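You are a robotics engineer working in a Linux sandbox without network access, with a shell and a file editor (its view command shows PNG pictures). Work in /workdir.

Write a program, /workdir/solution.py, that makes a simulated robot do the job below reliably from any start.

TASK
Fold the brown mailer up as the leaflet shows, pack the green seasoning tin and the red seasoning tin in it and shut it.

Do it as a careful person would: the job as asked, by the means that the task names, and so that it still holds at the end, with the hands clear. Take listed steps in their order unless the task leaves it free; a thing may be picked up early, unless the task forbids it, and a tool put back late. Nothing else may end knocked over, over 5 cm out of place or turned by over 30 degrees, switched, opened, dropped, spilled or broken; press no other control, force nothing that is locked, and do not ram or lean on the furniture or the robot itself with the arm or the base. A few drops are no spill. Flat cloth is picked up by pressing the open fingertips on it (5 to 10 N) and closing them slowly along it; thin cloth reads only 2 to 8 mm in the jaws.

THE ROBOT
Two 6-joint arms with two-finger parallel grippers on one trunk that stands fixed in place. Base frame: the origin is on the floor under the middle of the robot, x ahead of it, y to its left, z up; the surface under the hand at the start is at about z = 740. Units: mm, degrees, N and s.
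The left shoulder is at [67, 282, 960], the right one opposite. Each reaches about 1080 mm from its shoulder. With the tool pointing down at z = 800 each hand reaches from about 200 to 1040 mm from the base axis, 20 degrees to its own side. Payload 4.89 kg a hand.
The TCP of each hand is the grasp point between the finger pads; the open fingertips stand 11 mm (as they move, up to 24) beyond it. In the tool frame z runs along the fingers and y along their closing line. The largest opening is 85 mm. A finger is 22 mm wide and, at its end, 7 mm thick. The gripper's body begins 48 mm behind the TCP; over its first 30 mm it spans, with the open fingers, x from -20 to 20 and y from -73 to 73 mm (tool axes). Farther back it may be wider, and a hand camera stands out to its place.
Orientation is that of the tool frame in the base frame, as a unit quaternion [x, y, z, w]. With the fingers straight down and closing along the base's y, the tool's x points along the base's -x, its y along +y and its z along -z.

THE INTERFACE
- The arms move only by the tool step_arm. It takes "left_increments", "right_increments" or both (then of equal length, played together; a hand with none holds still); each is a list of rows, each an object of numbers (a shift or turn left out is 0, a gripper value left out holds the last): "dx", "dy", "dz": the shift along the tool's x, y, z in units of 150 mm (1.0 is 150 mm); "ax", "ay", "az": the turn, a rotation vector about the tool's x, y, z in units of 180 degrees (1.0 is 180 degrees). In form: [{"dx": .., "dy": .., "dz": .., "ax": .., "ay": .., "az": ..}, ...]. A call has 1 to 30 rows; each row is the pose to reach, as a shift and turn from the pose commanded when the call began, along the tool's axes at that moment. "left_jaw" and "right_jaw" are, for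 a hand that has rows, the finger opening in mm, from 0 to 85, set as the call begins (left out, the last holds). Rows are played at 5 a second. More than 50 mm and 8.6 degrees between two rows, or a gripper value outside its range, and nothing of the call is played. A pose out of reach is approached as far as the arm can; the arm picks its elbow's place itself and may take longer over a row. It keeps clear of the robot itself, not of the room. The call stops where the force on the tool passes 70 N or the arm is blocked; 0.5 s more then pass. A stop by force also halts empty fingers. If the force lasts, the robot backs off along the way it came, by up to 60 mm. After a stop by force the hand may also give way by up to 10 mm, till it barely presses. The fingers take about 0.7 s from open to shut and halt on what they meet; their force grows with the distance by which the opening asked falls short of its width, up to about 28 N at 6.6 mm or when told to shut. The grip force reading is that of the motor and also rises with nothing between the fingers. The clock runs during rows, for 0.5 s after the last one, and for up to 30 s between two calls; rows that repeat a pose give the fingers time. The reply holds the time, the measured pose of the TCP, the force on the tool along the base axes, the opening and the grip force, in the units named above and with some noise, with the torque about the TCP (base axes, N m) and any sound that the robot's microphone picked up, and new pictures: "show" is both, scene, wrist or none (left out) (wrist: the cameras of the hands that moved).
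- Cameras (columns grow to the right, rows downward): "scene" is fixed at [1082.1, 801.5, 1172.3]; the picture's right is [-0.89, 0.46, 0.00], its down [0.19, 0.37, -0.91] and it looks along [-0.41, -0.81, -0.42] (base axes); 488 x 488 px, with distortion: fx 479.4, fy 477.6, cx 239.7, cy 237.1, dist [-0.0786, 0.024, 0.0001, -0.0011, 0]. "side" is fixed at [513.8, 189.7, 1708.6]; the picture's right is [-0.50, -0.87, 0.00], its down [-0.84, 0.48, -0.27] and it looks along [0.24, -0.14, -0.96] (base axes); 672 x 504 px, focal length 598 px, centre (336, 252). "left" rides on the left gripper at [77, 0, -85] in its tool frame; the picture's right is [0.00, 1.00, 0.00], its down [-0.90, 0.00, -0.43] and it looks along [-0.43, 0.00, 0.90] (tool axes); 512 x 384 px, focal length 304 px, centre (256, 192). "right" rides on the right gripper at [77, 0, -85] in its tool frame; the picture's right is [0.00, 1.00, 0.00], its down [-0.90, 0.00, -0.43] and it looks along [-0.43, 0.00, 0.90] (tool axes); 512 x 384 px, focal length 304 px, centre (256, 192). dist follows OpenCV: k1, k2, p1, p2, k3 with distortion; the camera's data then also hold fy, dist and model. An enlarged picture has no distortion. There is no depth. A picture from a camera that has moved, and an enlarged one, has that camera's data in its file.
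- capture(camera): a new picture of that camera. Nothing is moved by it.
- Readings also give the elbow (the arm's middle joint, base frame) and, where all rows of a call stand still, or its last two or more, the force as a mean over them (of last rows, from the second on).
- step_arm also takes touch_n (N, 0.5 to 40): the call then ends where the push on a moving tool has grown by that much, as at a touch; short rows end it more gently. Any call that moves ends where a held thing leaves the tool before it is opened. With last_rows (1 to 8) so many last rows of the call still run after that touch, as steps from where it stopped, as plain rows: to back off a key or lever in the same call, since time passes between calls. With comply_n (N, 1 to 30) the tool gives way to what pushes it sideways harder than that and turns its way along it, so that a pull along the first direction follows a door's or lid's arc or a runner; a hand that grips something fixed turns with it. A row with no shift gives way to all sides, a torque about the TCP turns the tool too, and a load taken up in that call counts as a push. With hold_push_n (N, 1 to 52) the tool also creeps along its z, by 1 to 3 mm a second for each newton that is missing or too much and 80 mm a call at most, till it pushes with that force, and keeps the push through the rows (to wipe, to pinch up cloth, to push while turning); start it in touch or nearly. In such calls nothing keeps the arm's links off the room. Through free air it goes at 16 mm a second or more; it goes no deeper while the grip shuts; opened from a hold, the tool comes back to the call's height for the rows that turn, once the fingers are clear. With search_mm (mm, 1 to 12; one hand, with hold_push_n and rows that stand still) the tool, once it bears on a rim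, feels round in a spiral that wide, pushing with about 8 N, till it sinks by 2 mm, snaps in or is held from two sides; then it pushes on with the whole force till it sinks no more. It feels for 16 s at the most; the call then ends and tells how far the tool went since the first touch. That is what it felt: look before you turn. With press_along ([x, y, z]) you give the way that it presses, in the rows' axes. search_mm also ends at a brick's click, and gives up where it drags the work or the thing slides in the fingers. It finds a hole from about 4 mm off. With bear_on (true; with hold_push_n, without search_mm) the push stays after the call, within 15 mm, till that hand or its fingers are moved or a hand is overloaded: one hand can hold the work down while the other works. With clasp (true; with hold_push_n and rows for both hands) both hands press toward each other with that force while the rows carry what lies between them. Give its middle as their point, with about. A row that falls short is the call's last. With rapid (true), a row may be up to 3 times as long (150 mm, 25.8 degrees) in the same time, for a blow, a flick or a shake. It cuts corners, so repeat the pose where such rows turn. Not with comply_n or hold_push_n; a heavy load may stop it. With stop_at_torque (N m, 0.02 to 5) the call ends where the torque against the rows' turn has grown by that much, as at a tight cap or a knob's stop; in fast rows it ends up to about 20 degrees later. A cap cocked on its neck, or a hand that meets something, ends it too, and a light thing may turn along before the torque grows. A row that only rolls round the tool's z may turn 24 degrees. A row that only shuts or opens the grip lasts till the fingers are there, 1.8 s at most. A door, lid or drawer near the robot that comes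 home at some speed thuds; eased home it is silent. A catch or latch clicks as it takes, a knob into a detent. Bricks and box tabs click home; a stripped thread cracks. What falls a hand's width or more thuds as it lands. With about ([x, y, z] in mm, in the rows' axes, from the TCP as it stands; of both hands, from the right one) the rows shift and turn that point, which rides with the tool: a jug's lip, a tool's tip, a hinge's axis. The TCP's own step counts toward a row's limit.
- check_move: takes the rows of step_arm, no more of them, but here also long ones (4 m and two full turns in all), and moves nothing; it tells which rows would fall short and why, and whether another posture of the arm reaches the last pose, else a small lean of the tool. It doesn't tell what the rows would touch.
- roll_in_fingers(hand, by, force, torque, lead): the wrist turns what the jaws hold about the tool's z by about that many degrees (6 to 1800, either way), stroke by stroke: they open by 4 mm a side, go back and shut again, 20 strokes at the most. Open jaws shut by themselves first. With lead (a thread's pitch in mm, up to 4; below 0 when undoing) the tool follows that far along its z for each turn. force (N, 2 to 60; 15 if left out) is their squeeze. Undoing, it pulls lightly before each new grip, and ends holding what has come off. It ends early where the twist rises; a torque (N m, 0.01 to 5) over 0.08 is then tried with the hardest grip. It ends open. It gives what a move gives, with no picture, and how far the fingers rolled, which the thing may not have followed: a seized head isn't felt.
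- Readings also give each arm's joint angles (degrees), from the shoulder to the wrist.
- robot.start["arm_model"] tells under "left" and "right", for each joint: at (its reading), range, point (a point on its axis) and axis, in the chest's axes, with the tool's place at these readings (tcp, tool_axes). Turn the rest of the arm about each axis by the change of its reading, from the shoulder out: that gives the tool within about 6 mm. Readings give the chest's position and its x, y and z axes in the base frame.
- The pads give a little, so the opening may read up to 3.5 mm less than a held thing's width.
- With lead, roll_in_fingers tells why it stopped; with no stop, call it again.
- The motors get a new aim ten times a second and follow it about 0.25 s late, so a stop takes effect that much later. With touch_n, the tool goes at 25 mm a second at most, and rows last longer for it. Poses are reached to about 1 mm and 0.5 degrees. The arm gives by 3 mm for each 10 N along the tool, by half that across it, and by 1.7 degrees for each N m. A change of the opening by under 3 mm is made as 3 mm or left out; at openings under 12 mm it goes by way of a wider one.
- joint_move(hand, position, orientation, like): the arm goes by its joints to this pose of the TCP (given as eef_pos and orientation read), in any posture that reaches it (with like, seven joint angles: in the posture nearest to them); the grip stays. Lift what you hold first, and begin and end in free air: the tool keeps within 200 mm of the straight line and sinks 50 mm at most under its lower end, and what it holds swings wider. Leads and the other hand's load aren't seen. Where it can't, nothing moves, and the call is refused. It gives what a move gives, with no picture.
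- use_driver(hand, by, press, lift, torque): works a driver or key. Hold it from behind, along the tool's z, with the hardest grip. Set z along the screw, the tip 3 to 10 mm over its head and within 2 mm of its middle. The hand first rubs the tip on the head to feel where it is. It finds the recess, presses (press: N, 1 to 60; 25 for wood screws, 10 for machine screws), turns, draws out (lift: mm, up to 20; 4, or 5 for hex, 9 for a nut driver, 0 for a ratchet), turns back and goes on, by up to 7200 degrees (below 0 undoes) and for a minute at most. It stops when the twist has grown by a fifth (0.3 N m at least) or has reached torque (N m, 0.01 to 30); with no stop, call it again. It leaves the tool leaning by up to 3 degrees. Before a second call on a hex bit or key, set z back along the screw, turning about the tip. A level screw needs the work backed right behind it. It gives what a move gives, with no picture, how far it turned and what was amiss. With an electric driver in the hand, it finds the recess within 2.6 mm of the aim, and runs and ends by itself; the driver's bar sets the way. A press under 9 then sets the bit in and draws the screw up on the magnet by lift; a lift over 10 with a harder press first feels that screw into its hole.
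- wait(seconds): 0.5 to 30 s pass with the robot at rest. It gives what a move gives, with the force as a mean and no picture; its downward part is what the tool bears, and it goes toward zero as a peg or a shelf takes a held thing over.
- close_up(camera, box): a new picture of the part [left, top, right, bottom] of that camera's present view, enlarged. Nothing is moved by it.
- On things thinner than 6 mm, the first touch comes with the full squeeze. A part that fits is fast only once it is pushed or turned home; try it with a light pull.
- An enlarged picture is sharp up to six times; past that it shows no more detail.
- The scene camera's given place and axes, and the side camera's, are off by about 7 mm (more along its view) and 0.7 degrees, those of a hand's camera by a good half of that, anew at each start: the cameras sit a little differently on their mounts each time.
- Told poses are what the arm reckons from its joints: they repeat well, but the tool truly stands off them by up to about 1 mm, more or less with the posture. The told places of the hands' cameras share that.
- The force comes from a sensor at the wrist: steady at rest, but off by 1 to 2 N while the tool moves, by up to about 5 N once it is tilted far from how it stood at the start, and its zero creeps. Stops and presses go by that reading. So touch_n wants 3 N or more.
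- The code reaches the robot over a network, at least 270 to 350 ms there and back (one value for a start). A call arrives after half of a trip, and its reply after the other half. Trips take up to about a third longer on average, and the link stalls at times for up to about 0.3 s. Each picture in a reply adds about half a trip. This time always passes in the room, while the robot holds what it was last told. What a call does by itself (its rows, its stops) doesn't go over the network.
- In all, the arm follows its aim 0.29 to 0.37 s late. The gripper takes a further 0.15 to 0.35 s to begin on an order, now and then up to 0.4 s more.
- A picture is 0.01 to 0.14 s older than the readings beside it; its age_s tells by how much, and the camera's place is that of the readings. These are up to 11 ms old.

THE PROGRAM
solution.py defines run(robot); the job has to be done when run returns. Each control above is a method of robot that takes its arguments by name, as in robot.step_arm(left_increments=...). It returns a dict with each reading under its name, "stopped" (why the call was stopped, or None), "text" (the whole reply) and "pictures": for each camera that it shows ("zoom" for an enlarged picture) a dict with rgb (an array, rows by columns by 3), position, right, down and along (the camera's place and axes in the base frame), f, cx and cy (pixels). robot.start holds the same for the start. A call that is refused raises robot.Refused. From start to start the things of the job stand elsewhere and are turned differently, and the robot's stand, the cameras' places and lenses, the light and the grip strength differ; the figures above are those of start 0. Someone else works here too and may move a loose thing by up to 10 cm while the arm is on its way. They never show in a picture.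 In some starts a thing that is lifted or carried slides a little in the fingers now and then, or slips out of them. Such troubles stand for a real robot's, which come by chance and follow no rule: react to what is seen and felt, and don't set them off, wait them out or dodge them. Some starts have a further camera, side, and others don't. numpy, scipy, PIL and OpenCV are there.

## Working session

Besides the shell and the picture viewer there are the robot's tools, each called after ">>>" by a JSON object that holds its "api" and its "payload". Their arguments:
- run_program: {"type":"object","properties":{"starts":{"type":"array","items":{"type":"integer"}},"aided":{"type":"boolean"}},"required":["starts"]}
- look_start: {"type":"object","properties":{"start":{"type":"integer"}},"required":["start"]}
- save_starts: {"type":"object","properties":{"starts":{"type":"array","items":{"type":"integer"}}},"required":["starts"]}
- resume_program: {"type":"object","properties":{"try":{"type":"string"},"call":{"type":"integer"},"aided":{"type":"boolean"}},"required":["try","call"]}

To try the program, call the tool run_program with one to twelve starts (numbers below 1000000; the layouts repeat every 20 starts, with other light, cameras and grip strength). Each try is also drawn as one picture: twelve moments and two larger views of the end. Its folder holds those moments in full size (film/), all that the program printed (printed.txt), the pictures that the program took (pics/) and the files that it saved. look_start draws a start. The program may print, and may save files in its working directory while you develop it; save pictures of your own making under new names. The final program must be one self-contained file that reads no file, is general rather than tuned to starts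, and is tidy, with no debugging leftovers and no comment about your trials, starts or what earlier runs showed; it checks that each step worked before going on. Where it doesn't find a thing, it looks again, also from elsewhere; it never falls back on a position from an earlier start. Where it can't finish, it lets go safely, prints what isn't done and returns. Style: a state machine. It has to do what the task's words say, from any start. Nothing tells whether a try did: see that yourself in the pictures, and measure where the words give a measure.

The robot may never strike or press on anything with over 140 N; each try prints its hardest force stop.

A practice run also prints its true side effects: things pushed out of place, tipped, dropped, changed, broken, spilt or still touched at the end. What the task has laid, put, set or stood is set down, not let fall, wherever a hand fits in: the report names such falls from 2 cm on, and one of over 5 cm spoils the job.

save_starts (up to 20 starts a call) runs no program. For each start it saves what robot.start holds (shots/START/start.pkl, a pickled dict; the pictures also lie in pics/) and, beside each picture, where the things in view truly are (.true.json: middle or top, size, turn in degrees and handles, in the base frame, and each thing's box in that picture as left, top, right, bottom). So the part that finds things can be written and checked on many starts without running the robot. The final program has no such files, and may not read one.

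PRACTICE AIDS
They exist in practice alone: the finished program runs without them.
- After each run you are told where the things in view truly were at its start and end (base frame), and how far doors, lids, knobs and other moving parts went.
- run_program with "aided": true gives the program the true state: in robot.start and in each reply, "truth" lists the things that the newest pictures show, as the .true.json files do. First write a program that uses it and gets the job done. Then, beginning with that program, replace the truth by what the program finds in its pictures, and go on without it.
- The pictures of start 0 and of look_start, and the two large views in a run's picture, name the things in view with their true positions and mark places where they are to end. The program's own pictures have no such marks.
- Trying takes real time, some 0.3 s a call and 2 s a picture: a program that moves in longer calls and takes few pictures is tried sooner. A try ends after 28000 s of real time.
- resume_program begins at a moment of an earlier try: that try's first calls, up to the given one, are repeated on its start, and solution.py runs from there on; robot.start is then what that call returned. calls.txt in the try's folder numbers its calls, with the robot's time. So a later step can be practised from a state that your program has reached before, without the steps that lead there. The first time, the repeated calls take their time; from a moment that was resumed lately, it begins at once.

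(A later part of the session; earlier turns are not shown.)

>>> {"api": "run_program", "payload": {"starts": [20,24,25,27,30,31,32,34,36,37,38,39], "aided": true}}

```text
start 20: the program ran to its end; ended at 1748 s after 560 calls; force stops 0; side effects: none; picture: runs/073_start20/film.png
truly, at the start (base frame, mm): brown mailer middle [785.0, 201.0, 741.0], turned -154.0 degrees; seasoning tin middle [675.0, -125.0, 756.0], turned 93.0 degrees; brown mailer inside top [786.0, 197.0, 743.0], turned -154.0 degrees; seasoning tin middle [576.0, -129.0, 756.0], turned 93.0 degrees; brown mailer right front ear middle [646.0, 227.0, 741.0], turned to -0.0 degrees (shut 90.0, open 0.0); brown mailer front wall middle [747.0, 277.0, 741.0], turned to 0.0 degrees (shut 90.0, open 0.0); prep board middle [625.0, -127.0, 743.0], turned 93.0 degrees; brown mailer right outer wall middle [672.0, 146.0, 741.0], turned to -0.0 degrees (shut 90.0, open 0.0); brown mailer right wall top middle [641.0, 131.0, 741.0], turned to 0.0 degrees (shut 90.0, open 0.0); brown mailer left front ear middle [850.0, 326.0, 741.0], turned to -0.0 degrees (shut 90.0, open 0.0); brown mailer right inner wall middle [610.0, 116.0, 741.0], turned to 0.0 degrees (shut 90.0, open 0.0); brown mailer right lid wing middle [764.0, 2.0, 741.0], turned to 0.0 degrees (shut 90.0, open 0.0); brown mailer right back ear middle [719.0, 75.0, 741.0], turned to 0.0 degrees (shut 90.0, open 0.0); brown mailer left outer wall middle [897.0, 255.0, 741.0], turned to -0.0 degrees (shut 90.0, open 0.0); brown mailer back wall middle [822.0, 124.0, 741.0], turned to -0.0 degrees (shut 90.0, open 0.0); brown mailer left wall top middle [929.0, 270.0, 741.0], turned to 0.0 degrees (shut 90.0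, open 0.0)
truly, at the end (base frame, mm): brown mailer middle [646.0, 97.0, 741.0], turned -104.0 degrees; seasoning tin middle [638.0, 59.0, 752.0], turned 166.0 degrees; brown mailer inside top [650.0, 96.0, 743.0], turned -104.0 degrees; seasoning tin middle [658.0, 130.0, 752.0], turned 165.0 degrees
truly, parts that move: brown mailer right front ear turns from 90 (shut) to 0 (open) degrees: -0 at the start, -28.6 to 149.6 on the way, 89.5 at the end; brown mailer front wall turns from 90 (shut) to 0 (open) degrees: 0 at the start, 0 to 148.7 on the way, 89.3 at the end; brown mailer right outer wall turns from 90 (shut) to 0 (open) degrees: -0 at the start, -0.1 to 90.5 on the way, 89.6 at the end; brown mailer right wall top turns from 90 (shut) to 0 (open) degrees: 0 at the start, 0 to 94.9 on the way, 93.5 at the end; brown mailer left front ear turns from 90 (shut) to 0 (open) degrees: -0 at the start, -28.6 to 159.6 on the way, 89.5 at the end; brown mailer right inner wall turns from 90 (shut) to 0 (open) degrees: 0 at the start, 0 to 128.4 on the way, 85.9 at the end; brown mailer right lid wing turns from 90 (shut) to 0 (open) degrees: 0 at the start, 0 to 170.3 on the way, 98.9 at the end; brown mailer right back ear turns from 90 (shut) to 0 (open) degrees: 0 at the start, -38.8 to 152.6 on the way, 89.5 at the end

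start 24: the program ran to its end; ended at 1736 s after 567 calls; force stops 0; side effects: none; picture: runs/073_start24/film.png
truly, at the start (base frame, mm): brown mailer middle [801.0, 151.0, 741.0], turned -141.0 degrees; seasoning tin middle [644.0, -126.0, 756.0], turned 115.0 degrees; brown mailer inside top [804.0, 148.0, 743.0], turned -141.0 degrees; seasoning tin middle [553.0, -168.0, 756.0], turned 115.0 degrees; prep board middle [599.0, -147.0, 743.0], turned 115.0 degrees; brown mailer right inner wall middle [650.0, 30.0, 741.0], turned to 0.0 degrees (shut 90.0, open 0.0); brown mailer right wall top middle [677.0, 51.0, 741.0], turned to 0.0 degrees (shut 90.0, open 0.0); brown mailer right back ear middle [765.0, 15.0, 741.0], turned to 0.0 degrees (shut 90.0, open 0.0); brown mailer right lid wing middle [825.0, -47.0, 741.0], turned to 0.0 degrees (shut 90.0, open 0.0); brown mailer right front ear middle [660.0, 146.0, 741.0], turned to -0.0 degrees (shut 90.0, open 0.0); brown mailer front wall middle [748.0, 218.0, 741.0], turned to 0.0 degrees (shut 90.0, open 0.0); brown mailer right outer wall middle [704.0, 73.0, 741.0], turned to -0.0 degrees (shut 90.0, open 0.0); brown mailer left front ear middle [838.0, 288.0, 741.0], turned to -0.0 degrees (shut 90.0, open 0.0); brown mailer lid middle [907.0, 19.0, 741.0], turned to -0.0 degrees (shut 90.0, open 0.0)
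truly, at the end (base frame, mm): brown mailer middle [670.0, 76.0, 741.0], turned -105.0 degrees; seasoning tin middle [663.0, 35.0, 752.0], turned 165.0 degrees; brown mailer inside top [674.0, 75.0, 743.0], turned -105.0 degrees; seasoning tin middle [683.0, 108.0, 752.0], turned 165.0 degrees
truly, parts that move: brown mailer right inner wall turns from 90 (shut) to 0 (open) degrees: 0 at the start, 0 to 109.3 on the way, 85.8 at the end; brown mailer right wall top turns from 90 (shut) to 0 (open) degrees: 0 at the start, 0 to 99.4 on the way, 93.6 at the end; brown mailer right back ear turns from 90 (shut) to 0 (open) degrees: 0 at the start, -28 to 154 on the way, 89.5 at the end; brown mailer right lid wing turns from 90 (shut) to 0 (open) degrees: 0 at the start, 0 to 167.8 on the way, 97.6 at the end; brown mailer right front ear turns from 90 (shut) to 0 (open) degrees: -0 at the start, -33.1 to 152.8 on the way, 89.5 at the end; brown mailer front wall turns from 90 (shut) to 0 (open) degrees: 0 at the start, 0 to 149.7 on the way, 89.3 at the end; brown mailer right outer wall turns from 90 (shut) to 0 (open) degrees: -0 at the start, -3.2 to 90.4 on the way, 89.6 at the end; brown mailer left front ear turns from 90 (shut) to 0 (open) degrees: -0 at the start, -33.1 to 160.1 on the way, 89.5 at the end

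start 25: the program ran to its end; ended at 601 s after 193 calls; force stops 0; side effects: tin board was pushed out of place; picture: runs/073_start25/film.png
truly, at the start (base frame, mm): brown mailer middle [825.0, 225.0, 741.0], turned -168.0 degrees; seasoning tin middle [507.0, 31.0, 756.0], turned -170.0 degrees; brown mailer inside top [825.0, 221.0, 743.0], turned -168.0 degrees; seasoning tin middle [524.0, -68.0, 756.0], turned -170.0 degrees; prep board middle [515.0, -18.0, 743.0], turned -170.0 degrees; brown mailer right front ear middle [695.0, 283.0, 741.0], turned to -0.0 degrees (shut 90.0, open 0.0); brown mailer right inner wall middle [635.0, 183.0, 741.0], turned to 0.0 degrees (shut 90.0, open 0.0); brown mailer right wall top middle [668.0, 191.0, 741.0], turned to 0.0 degrees (shut 90.0, open 0.0); brown mailer right outer wall middle [702.0, 198.0, 741.0], turned to -0.0 degrees (shut 90.0, open 0.0); brown mailer right lid wing middle [758.0, 37.0, 741.0], turned to 0.0 degrees (shut 90.0, open 0.0); brown mailer front wall middle [806.0, 308.0, 741.0], turned to 0.0 degrees (shut 90.0, open 0.0); brown mailer right back ear middle [732.0, 118.0, 741.0], turned to 0.0 degrees (shut 90.0, open 0.0); brown mailer tuck flap middle [878.0, -19.0, 741.0], turned to -0.0 degrees (shut 90.0, open 0.0)
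truly, at the end (base frame, mm): brown mailer middle [637.0, 99.0, 742.0], turned -147.0 degrees; seasoning tin middle [639.0, -345.0, 756.0], turned -171.0 degrees; brown mailer inside top [639.0, 96.0, 743.0], turned -147.0 degrees; seasoning tin middle [654.0, -444.0, 756.0], turned -171.0 degrees
truly, parts that move: brown mailer right front ear turns from 90 (shut) to 0 (open) degrees: -0 at the start, -0 to -0 on the way, 0 at the end; brown mailer right inner wall turns from 90 (shut) to 0 (open) degrees: 0 at the start, 0 to 0 on the way, -0 at the end; brown mailer right wall top turns from 90 (shut) to 0 (open) degrees: 0 at the start, 0 to 0.8 on the way, 0.8 at the end; brown mailer right outer wall turns from 90 (shut) to 0 (open) degrees: -0 at the start, -0.1 to 0.1 on the way, -0 at the end; brown mailer right lid wing turns from 90 (shut) to 0 (open) degrees: 0 at the start, 0 to 0.1 on the way, 0.1 at the end; brown mailer front wall turns from 90 (shut) to 0 (open) degrees: 0 at the start, 0 to 14.6 on the way, 14.6 at the end; brown mailer right back ear turns from 90 (shut) to 0 (open) degrees: 0 at the start, -27.8 to 0.1 on the way, -13.2 at the end; brown mailer tuck flap turns from 90 (shut) to 0 (open) degrees: -0 at the start, -0 to 44.5 on the way, 20.1 at the end
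  !! 165 out of reach
trouble (fold the front wall up): the right hand was stopped: out of reach
  !! 169 out of reach
trouble (fold the front wall up): the right hand was stopped: out of reach
  !! 173 out of reach
trouble (fold the front wall up): the right hand was stopped: out of reach
  !! 177 out of reach
trouble (fold the front wall up): the right hand was stopped: out of reach
trouble (put the board back): there is no free way for the board
NOT DONE: fold the front wall up; fold the first back ear in; fold the first front ear in; stand the walls upright; crease the first side; roll the first side over; fold the second back ear in; fold the second front ear in; crease the second side; roll the second side over; fold one wing in; fold the other wing in; fold the tuck flap; pack the green tin; pack the red tin; shut the lid; put the board back

start 27: the program ran to its end; ended at 1658 s after 539 calls; force stops 0; side effects: none; picture: runs/073_start27/film.png
truly, at the start (base frame, mm): brown mailer middle [451.0, 598.0, 741.0], turned -100.0 degrees; seasoning tin middle [454.0, 136.0, 756.0], turned -10.0 degrees; brown mailer inside top [455.0, 598.0, 743.0], turned -100.0 degrees; seasoning tin middle [471.0, 235.0, 756.0], turned -10.0 degrees; brown mailer back wall middle [535.0, 583.0, 741.0], turned to -0.0 degrees (shut 90.0, open 0.0); brown mailer right back ear middle [514.0, 472.0, 741.0], turned to 0.0 degrees (shut 90.0, open 0.0); brown mailer right outer wall middle [429.0, 475.0, 741.0], turned to -0.0 degrees (shut 90.0, open 0.0); brown mailer lid middle [618.0, 569.0, 741.0], turned to -0.0 degrees (shut 90.0, open 0.0); brown mailer right lid wing middle [600.0, 465.0, 741.0], turned to 0.0 degrees (shut 90.0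, open 0.0); brown mailer right wall top middle [423.0, 441.0, 741.0], turned to 0.0 degrees (shut 90.0, open 0.0); brown mailer left back ear middle [554.0, 696.0, 741.0], turned to 0.0 degrees (shut 90.0, open 0.0); brown mailer front wall middle [367.0, 613.0, 741.0], turned to 0.0 degrees (shut 90.0, open 0.0); brown mailer right inner wall middle [417.0, 407.0, 741.0], turned to 0.0 degrees (shut 90.0, open 0.0); brown mailer right front ear middle [349.0, 501.0, 741.0], turned to -0.0 degrees (shut 90.0, open 0.0); brown mailer left lid wing middle [636.0, 673.0, 741.0], turned to 0.0 degrees (shut 90.0, open 0.0); brown mailer left outer wall middle [473.0, 721.0, 741.0], turned to -0.0 degrees (shut 90.0, open 0.0)
truly, at the end (base frame, mm): brown mailer middle [622.0, 275.0, 741.0], turned -89.0 degrees; seasoning tin middle [626.0, 234.0, 752.0], turned 1.0 degrees; brown mailer inside top [626.0, 275.0, 743.0], turned -89.0 degrees; seasoning tin middle [625.0, 309.0, 752.0], turned 0.0 degrees
truly, parts that move: brown mailer back wall turns from 90 (shut) to 0 (open) degrees: -0 at the start, -0 to 148.2 on the way, 91 at the end; brown mailer right back ear turns from 90 (shut) to 0 (open) degrees: 0 at the start, -27.8 to 164 on the way, 90 at the end; brown mailer right outer wall turns from 90 (shut) to 0 (open) degrees: -0 at the start, -0 to 90.5 on the way, 89.6 at the end; brown mailer lid turns from 90 (shut) to 0 (open) degrees: -0 at the start, -37.2 to 90.3 on the way, 90.2 at the end; brown mailer right lid wing turns from 90 (shut) to 0 (open) degrees: 0 at the start, -0.7 to 163.6 on the way, 95.5 at the end; brown mailer right wall top turns from 90 (shut) to 0 (open) degrees: 0 at the start, 0 to 98.9 on the way, 93.6 at the end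; brown mailer left back ear turns from 90 (shut) to 0 (open) degrees: 0 at the start, -27.8 to 154.8 on the way, 89.5 at the end; brown mailer front wall turns from 90 (shut) to 0 (open) degrees: 0 at the start, 0 to 149.8 on the way, 89.3 at the end

start 30: the program ran to its end; ended at 1668 s after 541 calls; force stops 0; side effects: none; picture: runs/073_start30/film.png
truly, at the start (base frame, mm): brown mailer middle [775.0, 242.0, 741.0], turned -56.0 degrees; seasoning tin middle [594.0, -17.0, 756.0], turned -24.0 degrees; brown mailer inside top [779.0, 245.0, 743.0], turned -56.0 degrees; seasoning tin middle [634.0, 74.0, 756.0], turned -24.0 degrees; brown mailer left inner wall middle [666.0, 403.0, 741.0], turned to -0.0 degrees (shut 90.0, open 0.0); brown mailer left front ear middle [642.0, 289.0, 741.0], turned to -0.0 degrees (shut 90.0, open 0.0); brown mailer left wall top middle [685.0, 374.0, 741.0], turned to -0.0 degrees (shut 90.0, open 0.0); brown mailer left outer wall middle [705.0, 346.0, 741.0], turned to -0.0 degrees (shut 90.0, open 0.0); prep board middle [614.0, 28.0, 743.0], turned -24.0 degrees; brown mailer left back ear middle [781.0, 384.0, 741.0], turned to 0.0 degrees (shut 90.0, open 0.0); brown mailer front wall middle [705.0, 194.0, 741.0], turned to 0.0 degrees (shut 90.0, open 0.0); brown mailer right front ear middle [770.0, 101.0, 741.0], turned to -0.0 degrees (shut 90.0, open 0.0); brown mailer left lid wing middle [856.0, 425.0, 741.0], turned to 0.0 degrees (shut 90.0, open 0.0); brown mailer back wall middle [846.0, 291.0, 741.0], turned to -0.0 degrees (shut 90.0, open 0.0); mailer leaflet middle [931.0, -53.0, 873.0], turned -152.0 degrees
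truly, at the end (base frame, mm): brown mailer middle [401.0, -108.0, 741.0], turned -87.0 degrees; seasoning tin middle [600.0, -19.0, 756.0], turned -24.0 degrees; brown mailer inside top [405.0, -108.0, 743.0], turned -87.0 degrees; seasoning tin middle [640.0, 72.0, 756.0], turned -24.0 degrees
truly, parts that move: brown mailer left inner wall turns from 90 (shut) to 0 (open) degrees: -0 at the start, -0 to 107.8 on the way, 85.8 at the end; brown mailer left front ear turns from 90 (shut) to 0 (open) degrees: -0 at the start, -35 to 156.6 on the way, 89.5 at the end; brown mailer left wall top turns from 90 (shut) to 0 (open) degrees: -0 at the start, -0 to 98.8 on the way, 93.5 at the end; brown mailer left outer wall turns from 90 (shut) to 0 (open) degrees: -0 at the start, -0.2 to 90.5 on the way, 89.6 at the end; brown mailer left back ear turns from 90 (shut) to 0 (open) degrees: 0 at the start, -33.6 to 168.9 on the way, 89.5 at the end; brown mailer front wall turns from 90 (shut) to 0 (open) degrees: 0 at the start, 0 to 150.1 on the way, 89.7 at the end; brown mailer right front ear turns from 90 (shut) to 0 (open) degrees: -0 at the start, -35 to 152.3 on the way, 89.5 at the end; brown mailer left lid wing turns from 90 (shut) to 0 (open) degrees: 0 at the start, -1.4 to 169.7 on the way, 100.7 at the end
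trouble (pack the green tin): the right hand was stopped: stopped in row 15 (right hand): the force on the tool changed by as much as was asked; the commanded pose now lies on the row's line, as far along as the tool got
trouble (pack the green tin): the right hand was stopped: stopped in row 14 (right hand): the force on the tool changed by as much as was asked; the commanded pose now lies on the row's line, as far along as the tool got
trouble (pack the green tin): neither hand can move the thing on
trouble (pack the green tin): neither hand can move the thing on
NOT DONE: pack the green tin; pack the red tin; shut the lid

start 31: the program ran to its end; ended at 847 s after 280 calls; force stops 0; side effects: none; picture: runs/073_start31/film.png
truly, at the start (base frame, mm): brown mailer middle [760.0, 51.0, 741.0], turned -156.0 degrees; seasoning tin middle [537.0, -138.0, 756.0], turned -166.0 degrees; brown mailer inside top [762.0, 47.0, 743.0], turned -156.0 degrees; seasoning tin middle [562.0, -235.0, 756.0], turned -166.0 degrees; brown mailer right front ear middle [622.0, 83.0, 741.0], turned to -0.0 degrees (shut 90.0, open 0.0); brown mailer right wall top middle [613.0, -13.0, 741.0], turned to 0.0 degrees (shut 90.0, open 0.0); brown mailer right inner wall middle [582.0, -27.0, 741.0], turned to 0.0 degrees (shut 90.0, open 0.0); brown mailer right outer wall middle [645.0, 1.0, 741.0], turned to -0.0 degrees (shut 90.0, open 0.0); brown mailer right lid wing middle [731.0, -147.0, 741.0], turned to 0.0 degrees (shut 90.0, open 0.0); prep board middle [550.0, -187.0, 743.0], turned -166.0 degrees; brown mailer front wall middle [726.0, 129.0, 741.0], turned to 0.0 degrees (shut 90.0, open 0.0); brown mailer tuck flap middle [860.0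, -178.0, 741.0], turned to -0.0 degrees (shut 90.0, open 0.0); brown mailer right back ear middle [689.0, -72.0, 741.0], turned to 0.0 degrees (shut 90.0, open 0.0); brown mailer lid middle [828.0, -105.0, 741.0], turned to -0.0 degrees (shut 90.0, open 0.0); brown mailer left front ear middle [831.0, 173.0, 741.0], turned to -0.0 degrees (shut 90.0, open 0.0); brown mailer back wall middle [794.0, -28.0, 741.0], turned to -0.0 degrees (shut 90.0, open 0.0)
truly, at the end (base frame, mm): brown mailer middle [704.0, -3.0, 741.0], turned -169.0 degrees; seasoning tin middle [531.0, -141.0, 756.0], turned -166.0 degrees; brown mailer inside top [704.0, -7.0, 743.0], turned -169.0 degrees; seasoning tin middle [556.0, -238.0, 756.0], turned -166.0 degrees
truly, parts that move: brown mailer right front ear turns from 90 (shut) to 0 (open) degrees: -0 at the start, -0 to -0 on the way, 0 at the end; brown mailer right wall top turns from 90 (shut) to 0 (open) degrees: 0 at the start, 0 to 1.8 on the way, 1.2 at the end; brown mailer right inner wall turns from 90 (shut) to 0 (open) degrees: 0 at the start, 0 to 0 on the way, -0 at the end; brown mailer right outer wall turns from 90 (shut) to 0 (open) degrees: -0 at the start, -0.1 to 0.2 on the way, -0 at the end; brown mailer right lid wing turns from 90 (shut) to 0 (open) degrees: 0 at the start, 0 to 0.2 on the way, 0.2 at the end; brown mailer front wall turns from 90 (shut) to 0 (open) degrees: 0 at the start, 0 to 42.8 on the way, 20.2 at the end; brown mailer tuck flap turns from 90 (shut) to 0 (open) degrees: -0 at the start, -0 to 43.8 on the way, 19.7 at the end; brown mailer right back ear turns from 90 (shut) to 0 (open) degrees: 0 at the start, -32.1 to 0.1 on the way, -15.2 at the end
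  !! 213 out of reach
trouble (fold the front wall up): the right hand was stopped: out of reach
  !! 218 out of reach
trouble (fold the front wall up): the right hand was stopped: out of reach
  !! 222 out of reach
trouble (fold the front wall up): the right hand was stopped: out of reach
  !! 226 out of reach
trouble (fold the front wall up): the right hand was stopped: out of reach
NOT DONE: fold the front wall up; fold the first back ear in; fold the first front ear in; stand the walls upright; crease the first side; roll the first side over; fold the second back ear in; fold the second front ear in; crease the second side; roll the second side over; fold one wing in; fold the other wing in; fold the tuck flap; pack the green tin; pack the red tin; shut the lid

start 32: the program ran to its end; ended at 814 s after 242 calls; force stops 0; side effects: tin board was pushed out of place; picture: runs/073_start32/film.png
truly, at the start (base frame, mm): brown mailer middle [435.0, 636.0, 741.0], turned -81.0 degrees; seasoning tin middle [473.0, 200.0, 756.0], turned -55.0 degrees; brown mailer inside top [439.0, 637.0, 743.0], turned -81.0 degrees; seasoning tin middle [555.0, 256.0, 756.0], turned -55.0 degrees; brown mailer back wall middle [519.0, 650.0, 741.0], turned to -0.0 degrees (shut 90.0, open 0.0); brown mailer right back ear middle [536.0, 538.0, 741.0], turned to 0.0 degrees (shut 90.0, open 0.0); brown mailer lid middle [602.0, 664.0, 741.0], turned to -0.0 degrees (shut 90.0, open 0.0); brown mailer right outer wall middle [455.0, 513.0, 741.0], turned to -0.0 degrees (shut 90.0, open 0.0); brown mailer right lid wing middle [619.0, 560.0, 741.0], turned to 0.0 degrees (shut 90.0, open 0.0); prep board middle [514.0, 228.0, 743.0], turned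 -56.0 degrees; brown mailer right wall top middle [461.0, 478.0, 741.0], turned to 0.0 degrees (shut 90.0, open 0.0); brown mailer left back ear middle [499.0, 762.0, 741.0], turned to 0.0 degrees (shut 90.0, open 0.0); brown mailer front wall middle [351.0, 622.0, 741.0], turned to 0.0 degrees (shut 90.0, open 0.0); brown mailer left lid wing middle [585.0, 768.0, 741.0], turned to 0.0 degrees (shut 90.0, open 0.0); brown mailer right front ear middle [370.0, 510.0, 741.0], turned to -0.0 degrees (shut 90.0, open 0.0); brown mailer left outer wall middle [414.0, 759.0, 741.0], turned to -0.0 degrees (shut 90.0, open 0.0)
truly, at the end (base frame, mm): brown mailer middle [455.0, 205.0, 742.0], turned -78.0 degrees; seasoning tin middle [835.0, 51.0, 756.0], turned -55.0 degrees; brown mailer inside top [459.0, 206.0, 743.0], turned -78.0 degrees; seasoning tin middle [918.0, 108.0, 756.0], turned -55.0 degrees; brown mailer left inner wall middle [413.0, 395.0, 742.0], turned to -0.0 degrees (shut 90.0, open 0.0); brown mailer left wall top middle [421.0, 361.0, 742.0], turned to -0.0 degrees (shut 90.0, open 0.0)
truly, parts that move: brown mailer back wall turns from 90 (shut) to 0 (open) degrees: -0 at the start, -0 to -0 on the way, -0 at the end; brown mailer right back ear turns from 90 (shut) to 0 (open) degrees: 0 at the start, 0 to 0.1 on the way, 0.1 at the end; brown mailer lid turns from 90 (shut) to 0 (open) degrees: -0 at the start, -0 to -0 on the way, 0 at the end; brown mailer right outer wall turns from 90 (shut) to 0 (open) degrees: -0 at the start, -0.1 to 0.1 on the way, -0 at the end; brown mailer right lid wing turns from 90 (shut) to 0 (open) degrees: 0 at the start, 0 to 0.2 on the way, 0.2 at the end; brown mailer right wall top turns from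 90 (shut) to 0 (open) degrees: 0 at the start, 0 to 0.8 on the way, 0.8 at the end; brown mailer left back ear turns from 90 (shut) to 0 (open) degrees: 0 at the start, 0 to 0.1 on the way, 0.1 at the end; brown mailer front wall turns from 90 (shut) to 0 (open) degrees: 0 at the start, 0 to 42.4 on the way, 17.2 at the end
trouble (fold the back wall up): the back wall does not stay upright
trouble (fold the back wall up): the back wall does not stay upright
trouble (fold the back wall up): the back wall does not stay upright
trouble (fold the back wall up): the back wall does not stay upright
trouble (put the board back): there is no free way for the board
NOT DONE: fold the back wall up; fold the front wall up; fold the first back ear in; fold the first front ear in; stand the walls upright; crease the first side; roll the first side over; fold the second back ear in; fold the second front ear in; crease the second side; roll the second side over; fold one wing in; fold the other wing in; fold the tuck flap; pack the green tin; pack the red tin; shut the lid; put the board back

start 34: the program ran to its end; ended at 710 s after 239 calls; force stops 0; side effects: none; picture: runs/073_start34/film.png
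truly, at the start (base frame, mm): brown mailer middle [800.0, 112.0, 741.0], turned -136.0 degrees; seasoning tin middle [664.0, -176.0, 756.0], turned -173.0 degrees; brown mailer inside top [803.0, 109.0, 743.0], turned -136.0 degrees; seasoning tin middle [677.0, -275.0, 756.0], turned -173.0 degrees; brown mailer front wall middle [741.0, 173.0, 741.0], turned to 0.0 degrees (shut 90.0, open 0.0); brown mailer right front ear middle [660.0, 94.0, 741.0], turned to -0.0 degrees (shut 90.0, open 0.0); brown mailer left front ear middle [824.0, 251.0, 741.0], turned to -0.0 degrees (shut 90.0, open 0.0); prep board middle [670.0, -225.0, 743.0], turned -173.0 degrees; brown mailer right outer wall middle [710.0, 26.0, 741.0], turned to -0.0 degrees (shut 90.0, open 0.0); brown mailer left outer wall middle [891.0, 198.0, 741.0], turned to -0.0 degrees (shut 90.0, open 0.0); brown mailer right wall top middle [685.0, 1.0, 741.0], turned to 0.0 degrees (shut 90.0, open 0.0); brown mailer left wall top middle [916.0, 222.0, 741.0], turned to 0.0 degrees (shut 90.0, open 0.0); brown mailer back wall middle [859.0, 50.0, 741.0], turned to -0.0 degrees (shut 90.0, open 0.0); brown mailer right inner wall middle [660.0, -22.0, 741.0], turned to 0.0 degrees (shut 90.0, open 0.0); brown mailer left inner wall middle [940.0, 246.0, 741.0], turned to 0.0 degrees (shut 90.0, open 0.0); brown mailer right back ear middle [776.0, -28.0, 741.0], turned to 0.0 degrees (shut 90.0, open 0.0)
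truly, at the end (base frame, mm): brown mailer middle [564.0, -41.0, 742.0], turned -136.0 degrees; seasoning tin middle [666.0, -169.0, 756.0], turned -172.0 degrees; brown mailer inside top [567.0, -44.0, 743.0], turned -136.0 degrees; seasoning tin middle [679.0, -268.0, 756.0], turned -172.0 degrees
truly, parts that move: brown mailer front wall turns from 90 (shut) to 0 (open) degrees: 0 at the start, 0 to 150.1 on the way, 89.5 at the end; brown mailer right front ear turns from 90 (shut) to 0 (open) degrees: -0 at the start, -34.9 to -0 on the way, -16.7 at the end; brown mailer left front ear turns from 90 (shut) to 0 (open) degrees: -0 at the start, -34.9 to 0.1 on the way, -16.7 at the end; brown mailer right outer wall turns from 90 (shut) to 0 (open) degrees: -0 at the start, -0 to 0.2 on the way, 0 at the end; brown mailer left outer wall turns from 90 (shut) to 0 (open) degrees: -0 at the start, -0.1 to 1.8 on the way, -0 at the end; brown mailer right wall top turns from 90 (shut) to 0 (open) degrees: 0 at the start, 0 to 0 on the way, 0 at the end; brown mailer left wall top turns from 90 (shut) to 0 (open) degrees: 0 at the start, 0 to 0.7 on the way, 0.7 at the end; brown mailer back wall turns from 90 (shut) to 0 (open) degrees: -0 at the start, -0 to 149.2 on the way, 88.7 at the end
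  !! 188 out of reach
trouble (fold the front wall up): the right hand was stopped: out of reach
  !! 194 out of reach
trouble (fold the front wall up): the right hand was stopped: out of reach
  !! 199 out of reach
trouble (fold the front wall up): the right hand was stopped: out of reach
  !! 203 out of reach
trouble (fold the front wall up): the right hand was stopped: out of reach
NOT DONE: fold the front wall up; fold the first back ear in; fold the first front ear in; stand the walls upright; crease the first side; roll the first side over; fold the second back ear in; fold the second front ear in; crease the second side; roll the second side over; fold one wing in; fold the other wing in; fold the tuck flap; pack the green tin; pack the red tin; shut the lid

start 36: the program ran to its end; ended at 1991 s after 687 calls; force stops 2, the hardest at 94 N; side effects: none; picture: runs/073_start36/film.png
truly, at the start (base frame, mm): brown mailer middle [420.0, 658.0, 741.0], turned -84.0 degrees; seasoning tin middle [465.0, 324.0, 756.0], turned -136.0 degrees; brown mailer inside top [424.0, 658.0, 743.0], turned -84.0 degrees; seasoning tin middle [534.0, 252.0, 756.0], turned -136.0 degrees; brown mailer left inner wall middle [401.0, 851.0, 741.0], turned to 0.0 degrees (shut 90.0, open 0.0); brown mailer left wall top middle [404.0, 817.0, 741.0], turned to 0.0 degrees (shut 90.0, open 0.0); prep board middle [499.0, 288.0, 743.0], turned -136.0 degrees; brown mailer left outer wall middle [408.0, 782.0, 741.0], turned to -0.0 degrees (shut 90.0, open 0.0); brown mailer left front ear middle [325.0, 763.0, 741.0], turned to -0.0 degrees (shut 90.0, open 0.0); brown mailer left back ear middle [493.0, 779.0, 741.0], turned to 0.0 degrees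 (shut 90.0, open 0.0); brown mailer front wall middle [335.0, 650.0, 741.0], turned to 0.0 degrees (shut 90.0, open 0.0); brown mailer left lid wing middle [578.0, 779.0, 741.0], turned to 0.0 degrees (shut 90.0, open 0.0); brown mailer back wall middle [505.0, 666.0, 741.0], turned to -0.0 degrees (shut 90.0, open 0.0)
truly, at the end (base frame, mm): brown mailer middle [450.0, 100.0, 741.0], turned -45.0 degrees; seasoning tin middle [479.0, 73.0, 752.0], turned -135.0 degrees; brown mailer inside top [452.0, 103.0, 743.0], turned -45.0 degrees; seasoning tin middle [425.0, 126.0, 752.0], turned -137.0 degrees
truly, parts that move: brown mailer left inner wall turns from 90 (shut) to 0 (open) degrees: 0 at the start, -0.2 to 110.7 on the way, 85.8 at the end; brown mailer left wall top turns from 90 (shut) to 0 (open) degrees: 0 at the start, 0 to 94.9 on the way, 93.6 at the end; brown mailer left outer wall turns from 90 (shut) to 0 (open) degrees: -0 at the start, -0 to 90.5 on the way, 89.6 at the end; brown mailer left front ear turns from 90 (shut) to 0 (open) degrees: -0 at the start, -36 to 160.1 on the way, 89.5 at the end; brown mailer left back ear turns from 90 (shut) to 0 (open) degrees: 0 at the start, -29.2 to 162.3 on the way, 89.5 at the end; brown mailer front wall turns from 90 (shut) to 0 (open) degrees: 0 at the start, 0 to 150.3 on the way, 89.3 at the end; brown mailer left lid wing turns from 90 (shut) to 0 (open) degrees: 0 at the start, 0 to 172 on the way, 102.9 at the end; brown mailer back wall turns from 90 (shut) to 0 (open) degrees: -0 at the start, -0 to 148.5 on the way, 91 at the end
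trouble (crease the second side): the edge still lies on the table
  !! 360 stopped in row 3 (right hand): the force on the tool passed its limit 
trouble (roll the second side over): the left hand was stopped: stopped in row 3 (right hand): the force on the tool passed its limit at 94 N (the readings are from after the stop); the commanded pose is now the measured one
trouble (roll the second side over): the side wall is not locked
  !! 443 stopped in row 18 (right hand): the force on the tool passed its limit
trouble (fold one wing in): the left hand was stopped: stopped in row 18 (right hand): the force on the tool passed its limit at 83 N (the readings are from after the stop); the commanded pose is now the measured one
  !! 568 stopped in row 7 (left hand): the held thing left the tool; the comman
trouble (pack the green tin): the left hand was stopped: stopped in row 7 (left hand): the held thing left the tool; the commanded pose is now the measured one
trouble (pack the red tin): the tin does not lie in its place

start 37: the program ran to its end; ended at 1836 s after 601 calls; force stops 2, the hardest at 90 N; side effects: none; picture: runs/073_start37/film.png
truly, at the start (base frame, mm): brown mailer middle [394.0, 575.0, 741.0], turned -68.0 degrees; seasoning tin middle [481.0, 201.0, 756.0], turned 116.0 degrees; brown mailer inside top [397.0, 577.0, 743.0], turned -68.0 degrees; seasoning tin middle [391.0, 157.0, 756.0], turned 116.0 degrees; prep board middle [436.0, 179.0, 743.0], turned 116.0 degrees; brown mailer left inner wall middle [320.0, 755.0, 741.0], turned to 0.0 degrees (shut 90.0, open 0.0); brown mailer left wall top middle [333.0, 723.0, 741.0], turned to 0.0 degrees (shut 90.0, open 0.0); brown mailer left outer wall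 middle [346.0, 691.0, 741.0], turned to -0.0 degrees (shut 90.0, open 0.0); brown mailer left front ear middle [273.0, 649.0, 741.0], turned to -0.0 degrees (shut 90.0, open 0.0); brown mailer right inner wall middle [467.0, 396.0, 741.0], turned to 0.0 degrees (shut 90.0, open 0.0); brown mailer left back ear middle [428.0, 713.0, 741.0], turned to 0.0 degrees (shut 90.0, open 0.0)
truly, at the end (base frame, mm): brown mailer middle [600.0, 321.0, 741.0], turned -74.0 degrees; seasoning tin middle [613.0, 286.0, 752.0], turned -163.0 degrees; brown mailer inside top [604.0, 322.0, 743.0], turned -74.0 degrees; seasoning tin middle [594.0, 358.0, 752.0], turned -165.0 degrees; brown mailer left wall top middle [575.0, 407.0, 804.0], turned to 93.3 degrees (shut 90.0, open 0.0); brown mailer left front ear middle [546.0, 399.0, 772.0], turned to 89.5 degrees (shut 90.0, open 0.0); brown mailer left outer wall middle [575.0, 411.0, 773.0], turned to 89.6 degrees (shut 90.0, open 0.0); brown mailer left lid wing middle [579.0, 397.0, 781.0], turned to 97.5 degrees (shut 90.0, open 0.0)
truly, parts that move: brown mailer left inner wall turns from 90 (shut) to 0 (open) degrees: 0 at the start, 0 to 109.6 on the way, 86 at the end; brown mailer left wall top turns from 90 (shut) to 0 (open) degrees: 0 at the start, 0 to 98.9 on the way, 93.3 at the end; brown mailer left outer wall turns from 90 (shut) to 0 (open) degrees: -0 at the start, -0.7 to 90.4 on the way, 89.6 at the end; brown mailer left front ear turns from 90 (shut) to 0 (open) degrees: -0 at the start, -28.1 to 151.9 on the way, 89.5 at the end; brown mailer right inner wall turns from 90 (shut) to 0 (open) degrees: 0 at the start, 0 to 122.7 on the way, 85.8 at the end; brown mailer left back ear turns from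 90 (shut) to 0 (open) degrees: 0 at the start, -35.8 to 153.6 on the way, 89.5 at the end; brown mailer front wall turns from 90 (shut) to 0 (open) degrees: 0 at the start, 0 to 148.6 on the way, 89.3 at the end; brown mailer back wall turns from 90 (shut) to 0 (open) degrees: -0 at the start, -0 to 150.1 on the way, 91 at the end
  !! 348 stopped in row 1 (left hand): the force on the tool passed its limit a
trouble (crease the second side): the right hand was stopped: stopped in row 1 (left hand): the force on the tool passed its limit at 90 N (the readings are from after the stop); the commanded pose is now the measured one
  !! 410 stopped (left hand): the force on the tool passed its limit at 84 N (t

start 38: the program ran to its end; ended at 1626 s after 525 calls; force stops 0; side effects: none; picture: runs/073_start38/film.png
truly, at the start (base frame, mm): brown mailer middle [801.0, 184.0, 741.0], turned -161.0 degrees; seasoning tin middle [550.0, -139.0, 756.0], turned -103.0 degrees; brown mailer inside top [802.0, 180.0, 743.0], turned -161.0 degrees; seasoning tin middle [647.0, -162.0, 756.0], turned -103.0 degrees; brown mailer right front ear middle [666.0, 227.0, 741.0], turned to -0.0 degrees (shut 90.0, open 0.0); prep board middle [598.0, -150.0, 743.0], turned -103.0 degrees; brown mailer front wall middle [773.0, 265.0, 741.0], turned to 0.0 degrees (shut 90.0, open 0.0); brown mailer right outer wall middle [682.0, 144.0, 741.0], turned to -0.0 degrees (shut 90.0, open 0.0); brown mailer right wall top middle [649.0, 132.0, 741.0], turned to 0.0 degrees (shut 90.0, open 0.0); brown mailer right inner wall middle [617.0, 121.0, 741.0], turned to 0.0 degrees (shut 90.0, open 0.0); brown mailer left front ear middle [881.0, 300.0,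 741.0], turned to -0.0 degrees (shut 90.0, open 0.0); brown mailer right back ear middle [720.0, 68.0, 741.0], turned to 0.0 degrees (shut 90.0, open 0.0); brown mailer back wall middle [828.0, 103.0, 741.0], turned to -0.0 degrees (shut 90.0, open 0.0); brown mailer left outer wall middle [919.0, 224.0, 741.0], turned to -0.0 degrees (shut 90.0, open 0.0); brown mailer right lid wing middle [756.0, -10.0, 741.0], turned to 0.0 degrees (shut 90.0, open 0.0)
truly, at the end (base frame, mm): brown mailer middle [653.0, 49.0, 741.0], turned -104.0 degrees; seasoning tin middle [551.0, -158.0, 756.0], turned -103.0 degrees; brown mailer inside top [657.0, 48.0, 743.0], turned -104.0 degrees; seasoning tin middle [648.0, -181.0, 756.0], turned -103.0 degrees
truly, parts that move: brown mailer right front ear turns from 90 (shut) to 0 (open) degrees: -0 at the start, -27.8 to 152.9 on the way, 89.5 at the end; brown mailer front wall turns from 90 (shut) to 0 (open) degrees: 0 at the start, 0 to 148.4 on the way, 89.7 at the end; brown mailer right outer wall turns from 90 (shut) to 0 (open) degrees: -0 at the start, -0.1 to 90.4 on the way, 89.6 at the end; brown mailer right wall top turns from 90 (shut) to 0 (open) degrees: 0 at the start, 0 to 99.4 on the way, 93.7 at the end; brown mailer right inner wall turns from 90 (shut) to 0 (open) degrees: 0 at the start, 0 to 108.9 on the way, 85.6 at the end; brown mailer left front ear turns from 90 (shut) to 0 (open) degrees: -0 at the start, -27.8 to 159.6 on the way, 89.5 at the end; brown mailer right back ear turns from 90 (shut) to 0 (open) degrees: 0 at the start, -32.4 to 149.4 on the way, 89.5 at the end; brown mailer back wall turns from 90 (shut) to 0 (open) degrees: -0 at the start, -0 to 149.3 on the way, 89.4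 at the end
trouble (crease the front wall): the edge still lies on the table
trouble (fold the tuck flap): the tuck flap does not stay folded
trouble (fold the tuck flap): the tuck flap does not stay folded
trouble (fold the tuck flap): the tuck flap does not stay folded
trouble (fold the tuck flap): the tuck flap does not stay folded
NOT DONE: fold the tuck flap; pack the green tin; pack the red tin; shut the lid

start 39: the program ran to its end; ended at 1591 s after 511 calls; force stops 0; side effects: none; picture: runs/073_start39/film.png
truly, at the start (base frame, mm): brown mailer middle [755.0, 68.0, 741.0], turned -74.0 degrees; seasoning tin middle [629.0, -246.0, 756.0], turned 16.0 degrees; brown mailer inside top [759.0, 69.0, 743.0], turned -74.0 degrees; seasoning tin middle [602.0, -149.0, 756.0], turned 16.0 degrees; brown mailer left front ear middle [643.0, 154.0, 741.0], turned to -0.0 degrees (shut 90.0, open 0.0); brown mailer left wall top middle [710.0, 222.0, 741.0], turned to 0.0 degrees (shut 90.0, open 0.0); brown mailer left outer wall middle [720.0, 188.0, 741.0], turned to -0.0 degrees (shut 90.0, open 0.0); brown mailer left inner wall middle [701.0, 255.0, 741.0], turned to 0.0 degrees (shut 90.0, open 0.0); brown mailer left back ear middle [804.0, 201.0, 741.0], turned to 0.0 degrees (shut 90.0, open 0.0); brown mailer front wall middle [674.0, 44.0, 741.0], turned to 0.0 degrees (shut 90.0, open 0.0); prep board middle [615.0, -198.0, 743.0], turned 16.0 degrees; brown mailer back wall middle [838.0, 92.0, 741.0], turned to -0.0 degrees (shut 90.0, open 0.0); brown mailer left lid wing middle [889.0, 217.0, 741.0], turned to 0.0 degrees (shut 90.0, open 0.0); brown mailer right front ear middle [707.0, -65.0, 741.0], turned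 to -0.0 degrees (shut 90.0, open 0.0); brown mailer lid middle [918.0, 116.0, 741.0], turned to -0.0 degrees (shut 90.0, open 0.0); brown mailer right outer wall middle [790.0, -52.0, 741.0], turned to -0.0 degrees (shut 90.0, open 0.0)
truly, at the end (base frame, mm): brown mailer middle [647.0, 48.0, 741.0], turned -105.0 degrees; seasoning tin middle [640.0, 10.0, 752.0], turned -16.0 degrees; brown mailer inside top [651.0, 47.0, 743.0], turned -105.0 degrees; seasoning tin middle [660.0, 83.0, 752.0], turned -16.0 degrees
truly, parts that move: brown mailer left front ear turns from 90 (shut) to 0 (open) degrees: -0 at the start, -38.9 to 151.6 on the way, 89.5 at the end; brown mailer left wall top turns from 90 (shut) to 0 (open) degrees: 0 at the start, 0 to 99.1 on the way, 93.2 at the end; brown mailer left outer wall turns from 90 (shut) to 0 (open) degrees: -0 at the start, -0.1 to 90.4 on the way, 89.6 at the end; brown mailer left inner wall turns from 90 (shut) to 0 (open) degrees: 0 at the start, 0 to 107.4 on the way, 86.1 at the end; brown mailer left back ear turns from 90 (shut) to 0 (open) degrees: 0 at the start, -27.8 to 157 on the way, 89.5 at the end; brown mailer front wall turns from 90 (shut) to 0 (open) degrees: 0 at the start, 0 to 151.1 on the way, 89.3 at the end; brown mailer back wall turns from 90 (shut) to 0 (open) degrees: -0 at the start, -0 to 147.8 on the way, 91 at the end; brown mailer left lid wing turns from 90 (shut) to 0 (open) degrees: 0 at the start, 0 to 167.4 on the way, 97.2 at the end
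```

```bash
cd /workdir; cp -r src tmp/src_073; for s in 25 31 34; do echo "== $s"; cut -c1-200 runs/073_start$s/notes.txt | head -42; done
```

```text
== 25
    17 mailer q1.52  ERR [-1.9 -6.   0.5]
  park [ 650. -400.   10.] (625,100,-150)r+31 r-63 r-51 r-29 r+31 r+38 (675,75,-90)l-58 l-34 l-67 r+67 l-49 r+92 l-35
  #19 145s 825,231,-167 
  #30 185s 825,231,-167 
    34 mailer q1.42  ERR [-5.  -4.6  0.4]
    43 mailer q1.53  prior off 20  ERR [-2.8 -5.7 -0.1]
    56 mailer q1.47  prior off 15  ERR [-3.  -5.9 -0.4]
    58 mailer q1.44  ERR [-0.9 -6.8 -0.4]
    62 mailer q1.49  ERR [ 0.3 -5.2 -0.5]
    64 mailer q1.47  ERR [ 2.5 -6.9 -0.4]
    66 mailer q1.56  prior off 8  ERR [ 6.6 -0.  -0.5]
    71 mailer q1.37  prior off 12  ERR [-3.8  5.7 -0.7]
    74 mailer q1.41  prior off 8  ERR [ 3.7  5.1 -0.8]
    77 mailer q1.37  ERR [-2.6  5.5 -0.8]
    79 mailer q1.43  prior off 9  ERR [ 5.6  1.5 -0.6]
  #79 330s 636,101,-148 
    101 mailer q1.43 fr=17(15)
  #101 407s 639,99,-148 fr=17
    130 mailer q1.36 tu=19(19)
  #130 531s 637,99,-148 tu=19
    160 mailer q1.23 ba=91(89) li=-2(2) tu=12(20) be-=-6(-13) be+=-5(-13)
  #160 691s 637,100,-147 tu=12 ba=91 be+=-5 be-=-6
  !! 165 out of reach
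  #165 715s 637,100,-147 fr=90 fe+=-15 fe-=-15
trouble (fold the front wall up): the right hand was stopped: out of reach
    167 mailer q1.16 fr=81(15) fe-=-3() fe+=-3(0)
  !! 169 out of reach
  #169 734s 637,101,-147 fr=81 fe+=-3 fe-=-3
trouble (fold the front wall up): the right hand was stopped: out of reach
  !! 173 out of reach
  #173 750s 637,101,-147 
trouble (fold the front wall up): the right hand was stopped: out of reach
  !! 177 out of reach
  #177 766s 637,101,-147 
trouble (fold the front wall up): the right hand was stopped: out of reach
trouble (put the board back): there is no free way for the board
NOT DONE: fold the front wall up; fold the first back ear in; fold the first front ear in; stand the walls upright; crease the first side; roll the first side over; fold the second back ear in; fold t
== 31
    18 mailer q1.48  prior off 11 
  park [ 400.  -275.    13.8] (700,-25,-165)l-36 r-36 r-35 r-35 (700,-25,-135)r+37 r+37 (675,-50,-90)l-47 (700,-75,-90)l-39 l-67 r+38 r+49 r+99 r+27
  #22 121s 757,51,-156 
  #86 293s 757,51,-156 
    98 mailer q1.52  prior off 16 
    108 mailer q1.54  ERR [ 4.7 -0.5  0.1]
    110 mailer q1.60  ERR [4.9 3.  0.1]
    117 mailer q1.52  prior off 8  ERR [ 4.5 -3.6 -0.7]
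    119 mailer q1.51  prior off 8 
    123 mailer q1.57  ERR [-5.2 -4.4 -0.7]
  #123 404s 714,-37,-165 
    141 mailer q1.49 fr=19(17)
  #141 486s 715,-41,-165 fr=19
    160 mailer q1.47  prior off 8 
    178 mailer q1.51 tu=17(18)
  #178 646s 695,-17,-164 tu=17
    206 mailer q1.34 ba=83(89) li=10(1) tu=16(20) be-=-14() be+=-13(-15)
  #206 791s 695,-16,-164 ba=83 li=10 be+=-13 be-=-14
  !! 213 out of reach
  #213 825s 695,-16,-164 fr=90 fe+=-15 fe-=-15
trouble (fold the front wall up): the right hand was stopped: out of reach
    216 mailer q1.48 fr=79(20) fe-=0() fe+=-2(0)
  !! 218 out of reach
  #218 846s 696,-16,-164 fr=79 fe+=-2
trouble (fold the front wall up): the right hand was stopped: out of reach
  !! 222 out of reach
  #222 863s 696,-15,-164 
trouble (fold the front wall up): the right hand was stopped: out of reach
  !! 226 out of reach
  #226 880s 696,-16,-164 
trouble (fold the front wall up): the right hand was stopped: out of reach
NOT DONE: fold the front wall up; fold the first back ear in; fold the first front ear in; stand the walls upright; crease the first side; roll the first side over; fold the second back ear in; fold t
== 34
    17 mailer q1.29  ERR [ 2.7 -6.3 -0.2]
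  park [ 725.  -475.     7.4] (625,-75,-135)r+37 (575,-50,-135)r-36 r+53 r+34 r+51 r+32 (550,-150,-105)l-47 l-47 l-52 r+46 l-49 (475,-200,-105)r+40 r+38
  #20 115s 793,114,-136 
    22 board q1.72 ERR 74
  #34 160s 793,114,-136 
    39 mailer q1.28  ERR [ 0.5 -4.9 -0.3]
    48 mailer q1.36  prior off 25  ERR [ 2.9 -6.9  0.3]
    50 mailer q1.23  ERR [-0.5 -8.3  0.2]
    52 mailer q1.41  ERR [ 0.  -5.4  0.2]
    61 mailer q1.37  prior off 11  ERR [ 3.  -6.2 -0.1]
    64 mailer q1.31  prior off 11  ERR [-4.6  1.8 -0. ]
    66 mailer q1.22  prior off 9  ERR [-1.4 -6.6 -0.1]
    69 mailer q1.33  ERR [ 1.3 -5.4 -0.2]
    78 mailer q1.50  prior off 11  ERR [1.6 6.9 0. ]
    80 mailer q1.49  prior off 11  ERR [ 3.3 -4.  -0.2]
    82 mailer q1.52  prior off 7  ERR [ 6.   2.5 -0.1]
    85 mailer q1.52  prior off 8  ERR [-1.7  4.3 -0.1]
  #85 303s 634,-80,-130 
    110 mailer q1.44 fr=18(18)
  #110 387s 639,-83,-130 fr=18
    126 mailer q1.30  prior off 18 
    149 mailer q1.54 tu=18(19)
  #149 537s 561,-42,-136 tu=18
    176 mailer q1.38 ba=89(89) li=-2(-0) tu=22(20) be-=-15(-15) be+=-16(-15)
  #176 687s 561,-40,-136 tu=22 ba=89 be+=-16 be-=-15
  !! 188 out of reach
  #188 760s 561,-40,-136 fr=90 fe+=-15 fe-=-15
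trouble (fold the front wall up): the right hand was stopped: out of reach
    191 mailer q1.32 fr=88(90) fe-=-18(-17) fe+=-17()
  !! 194 out of reach
  #194 782s 564,-42,-135 fe-=-18
trouble (fold the front wall up): the right hand was stopped: out of reach
  !! 199 out of reach
  #199 801s 564,-42,-135 
trouble (fold the front wall up): the right hand was stopped: out of reach
  !! 203 out of reach
  #203 818s 564,-42,-135 
trouble (fold the front wall up): the right hand was stopped: out of reach
NOT DONE: fold the front wall up; fold the first back ear in; fold the first front ear in; stand the walls upright; crease the first side; roll the first side over; fold the second back ear in; fold t
```

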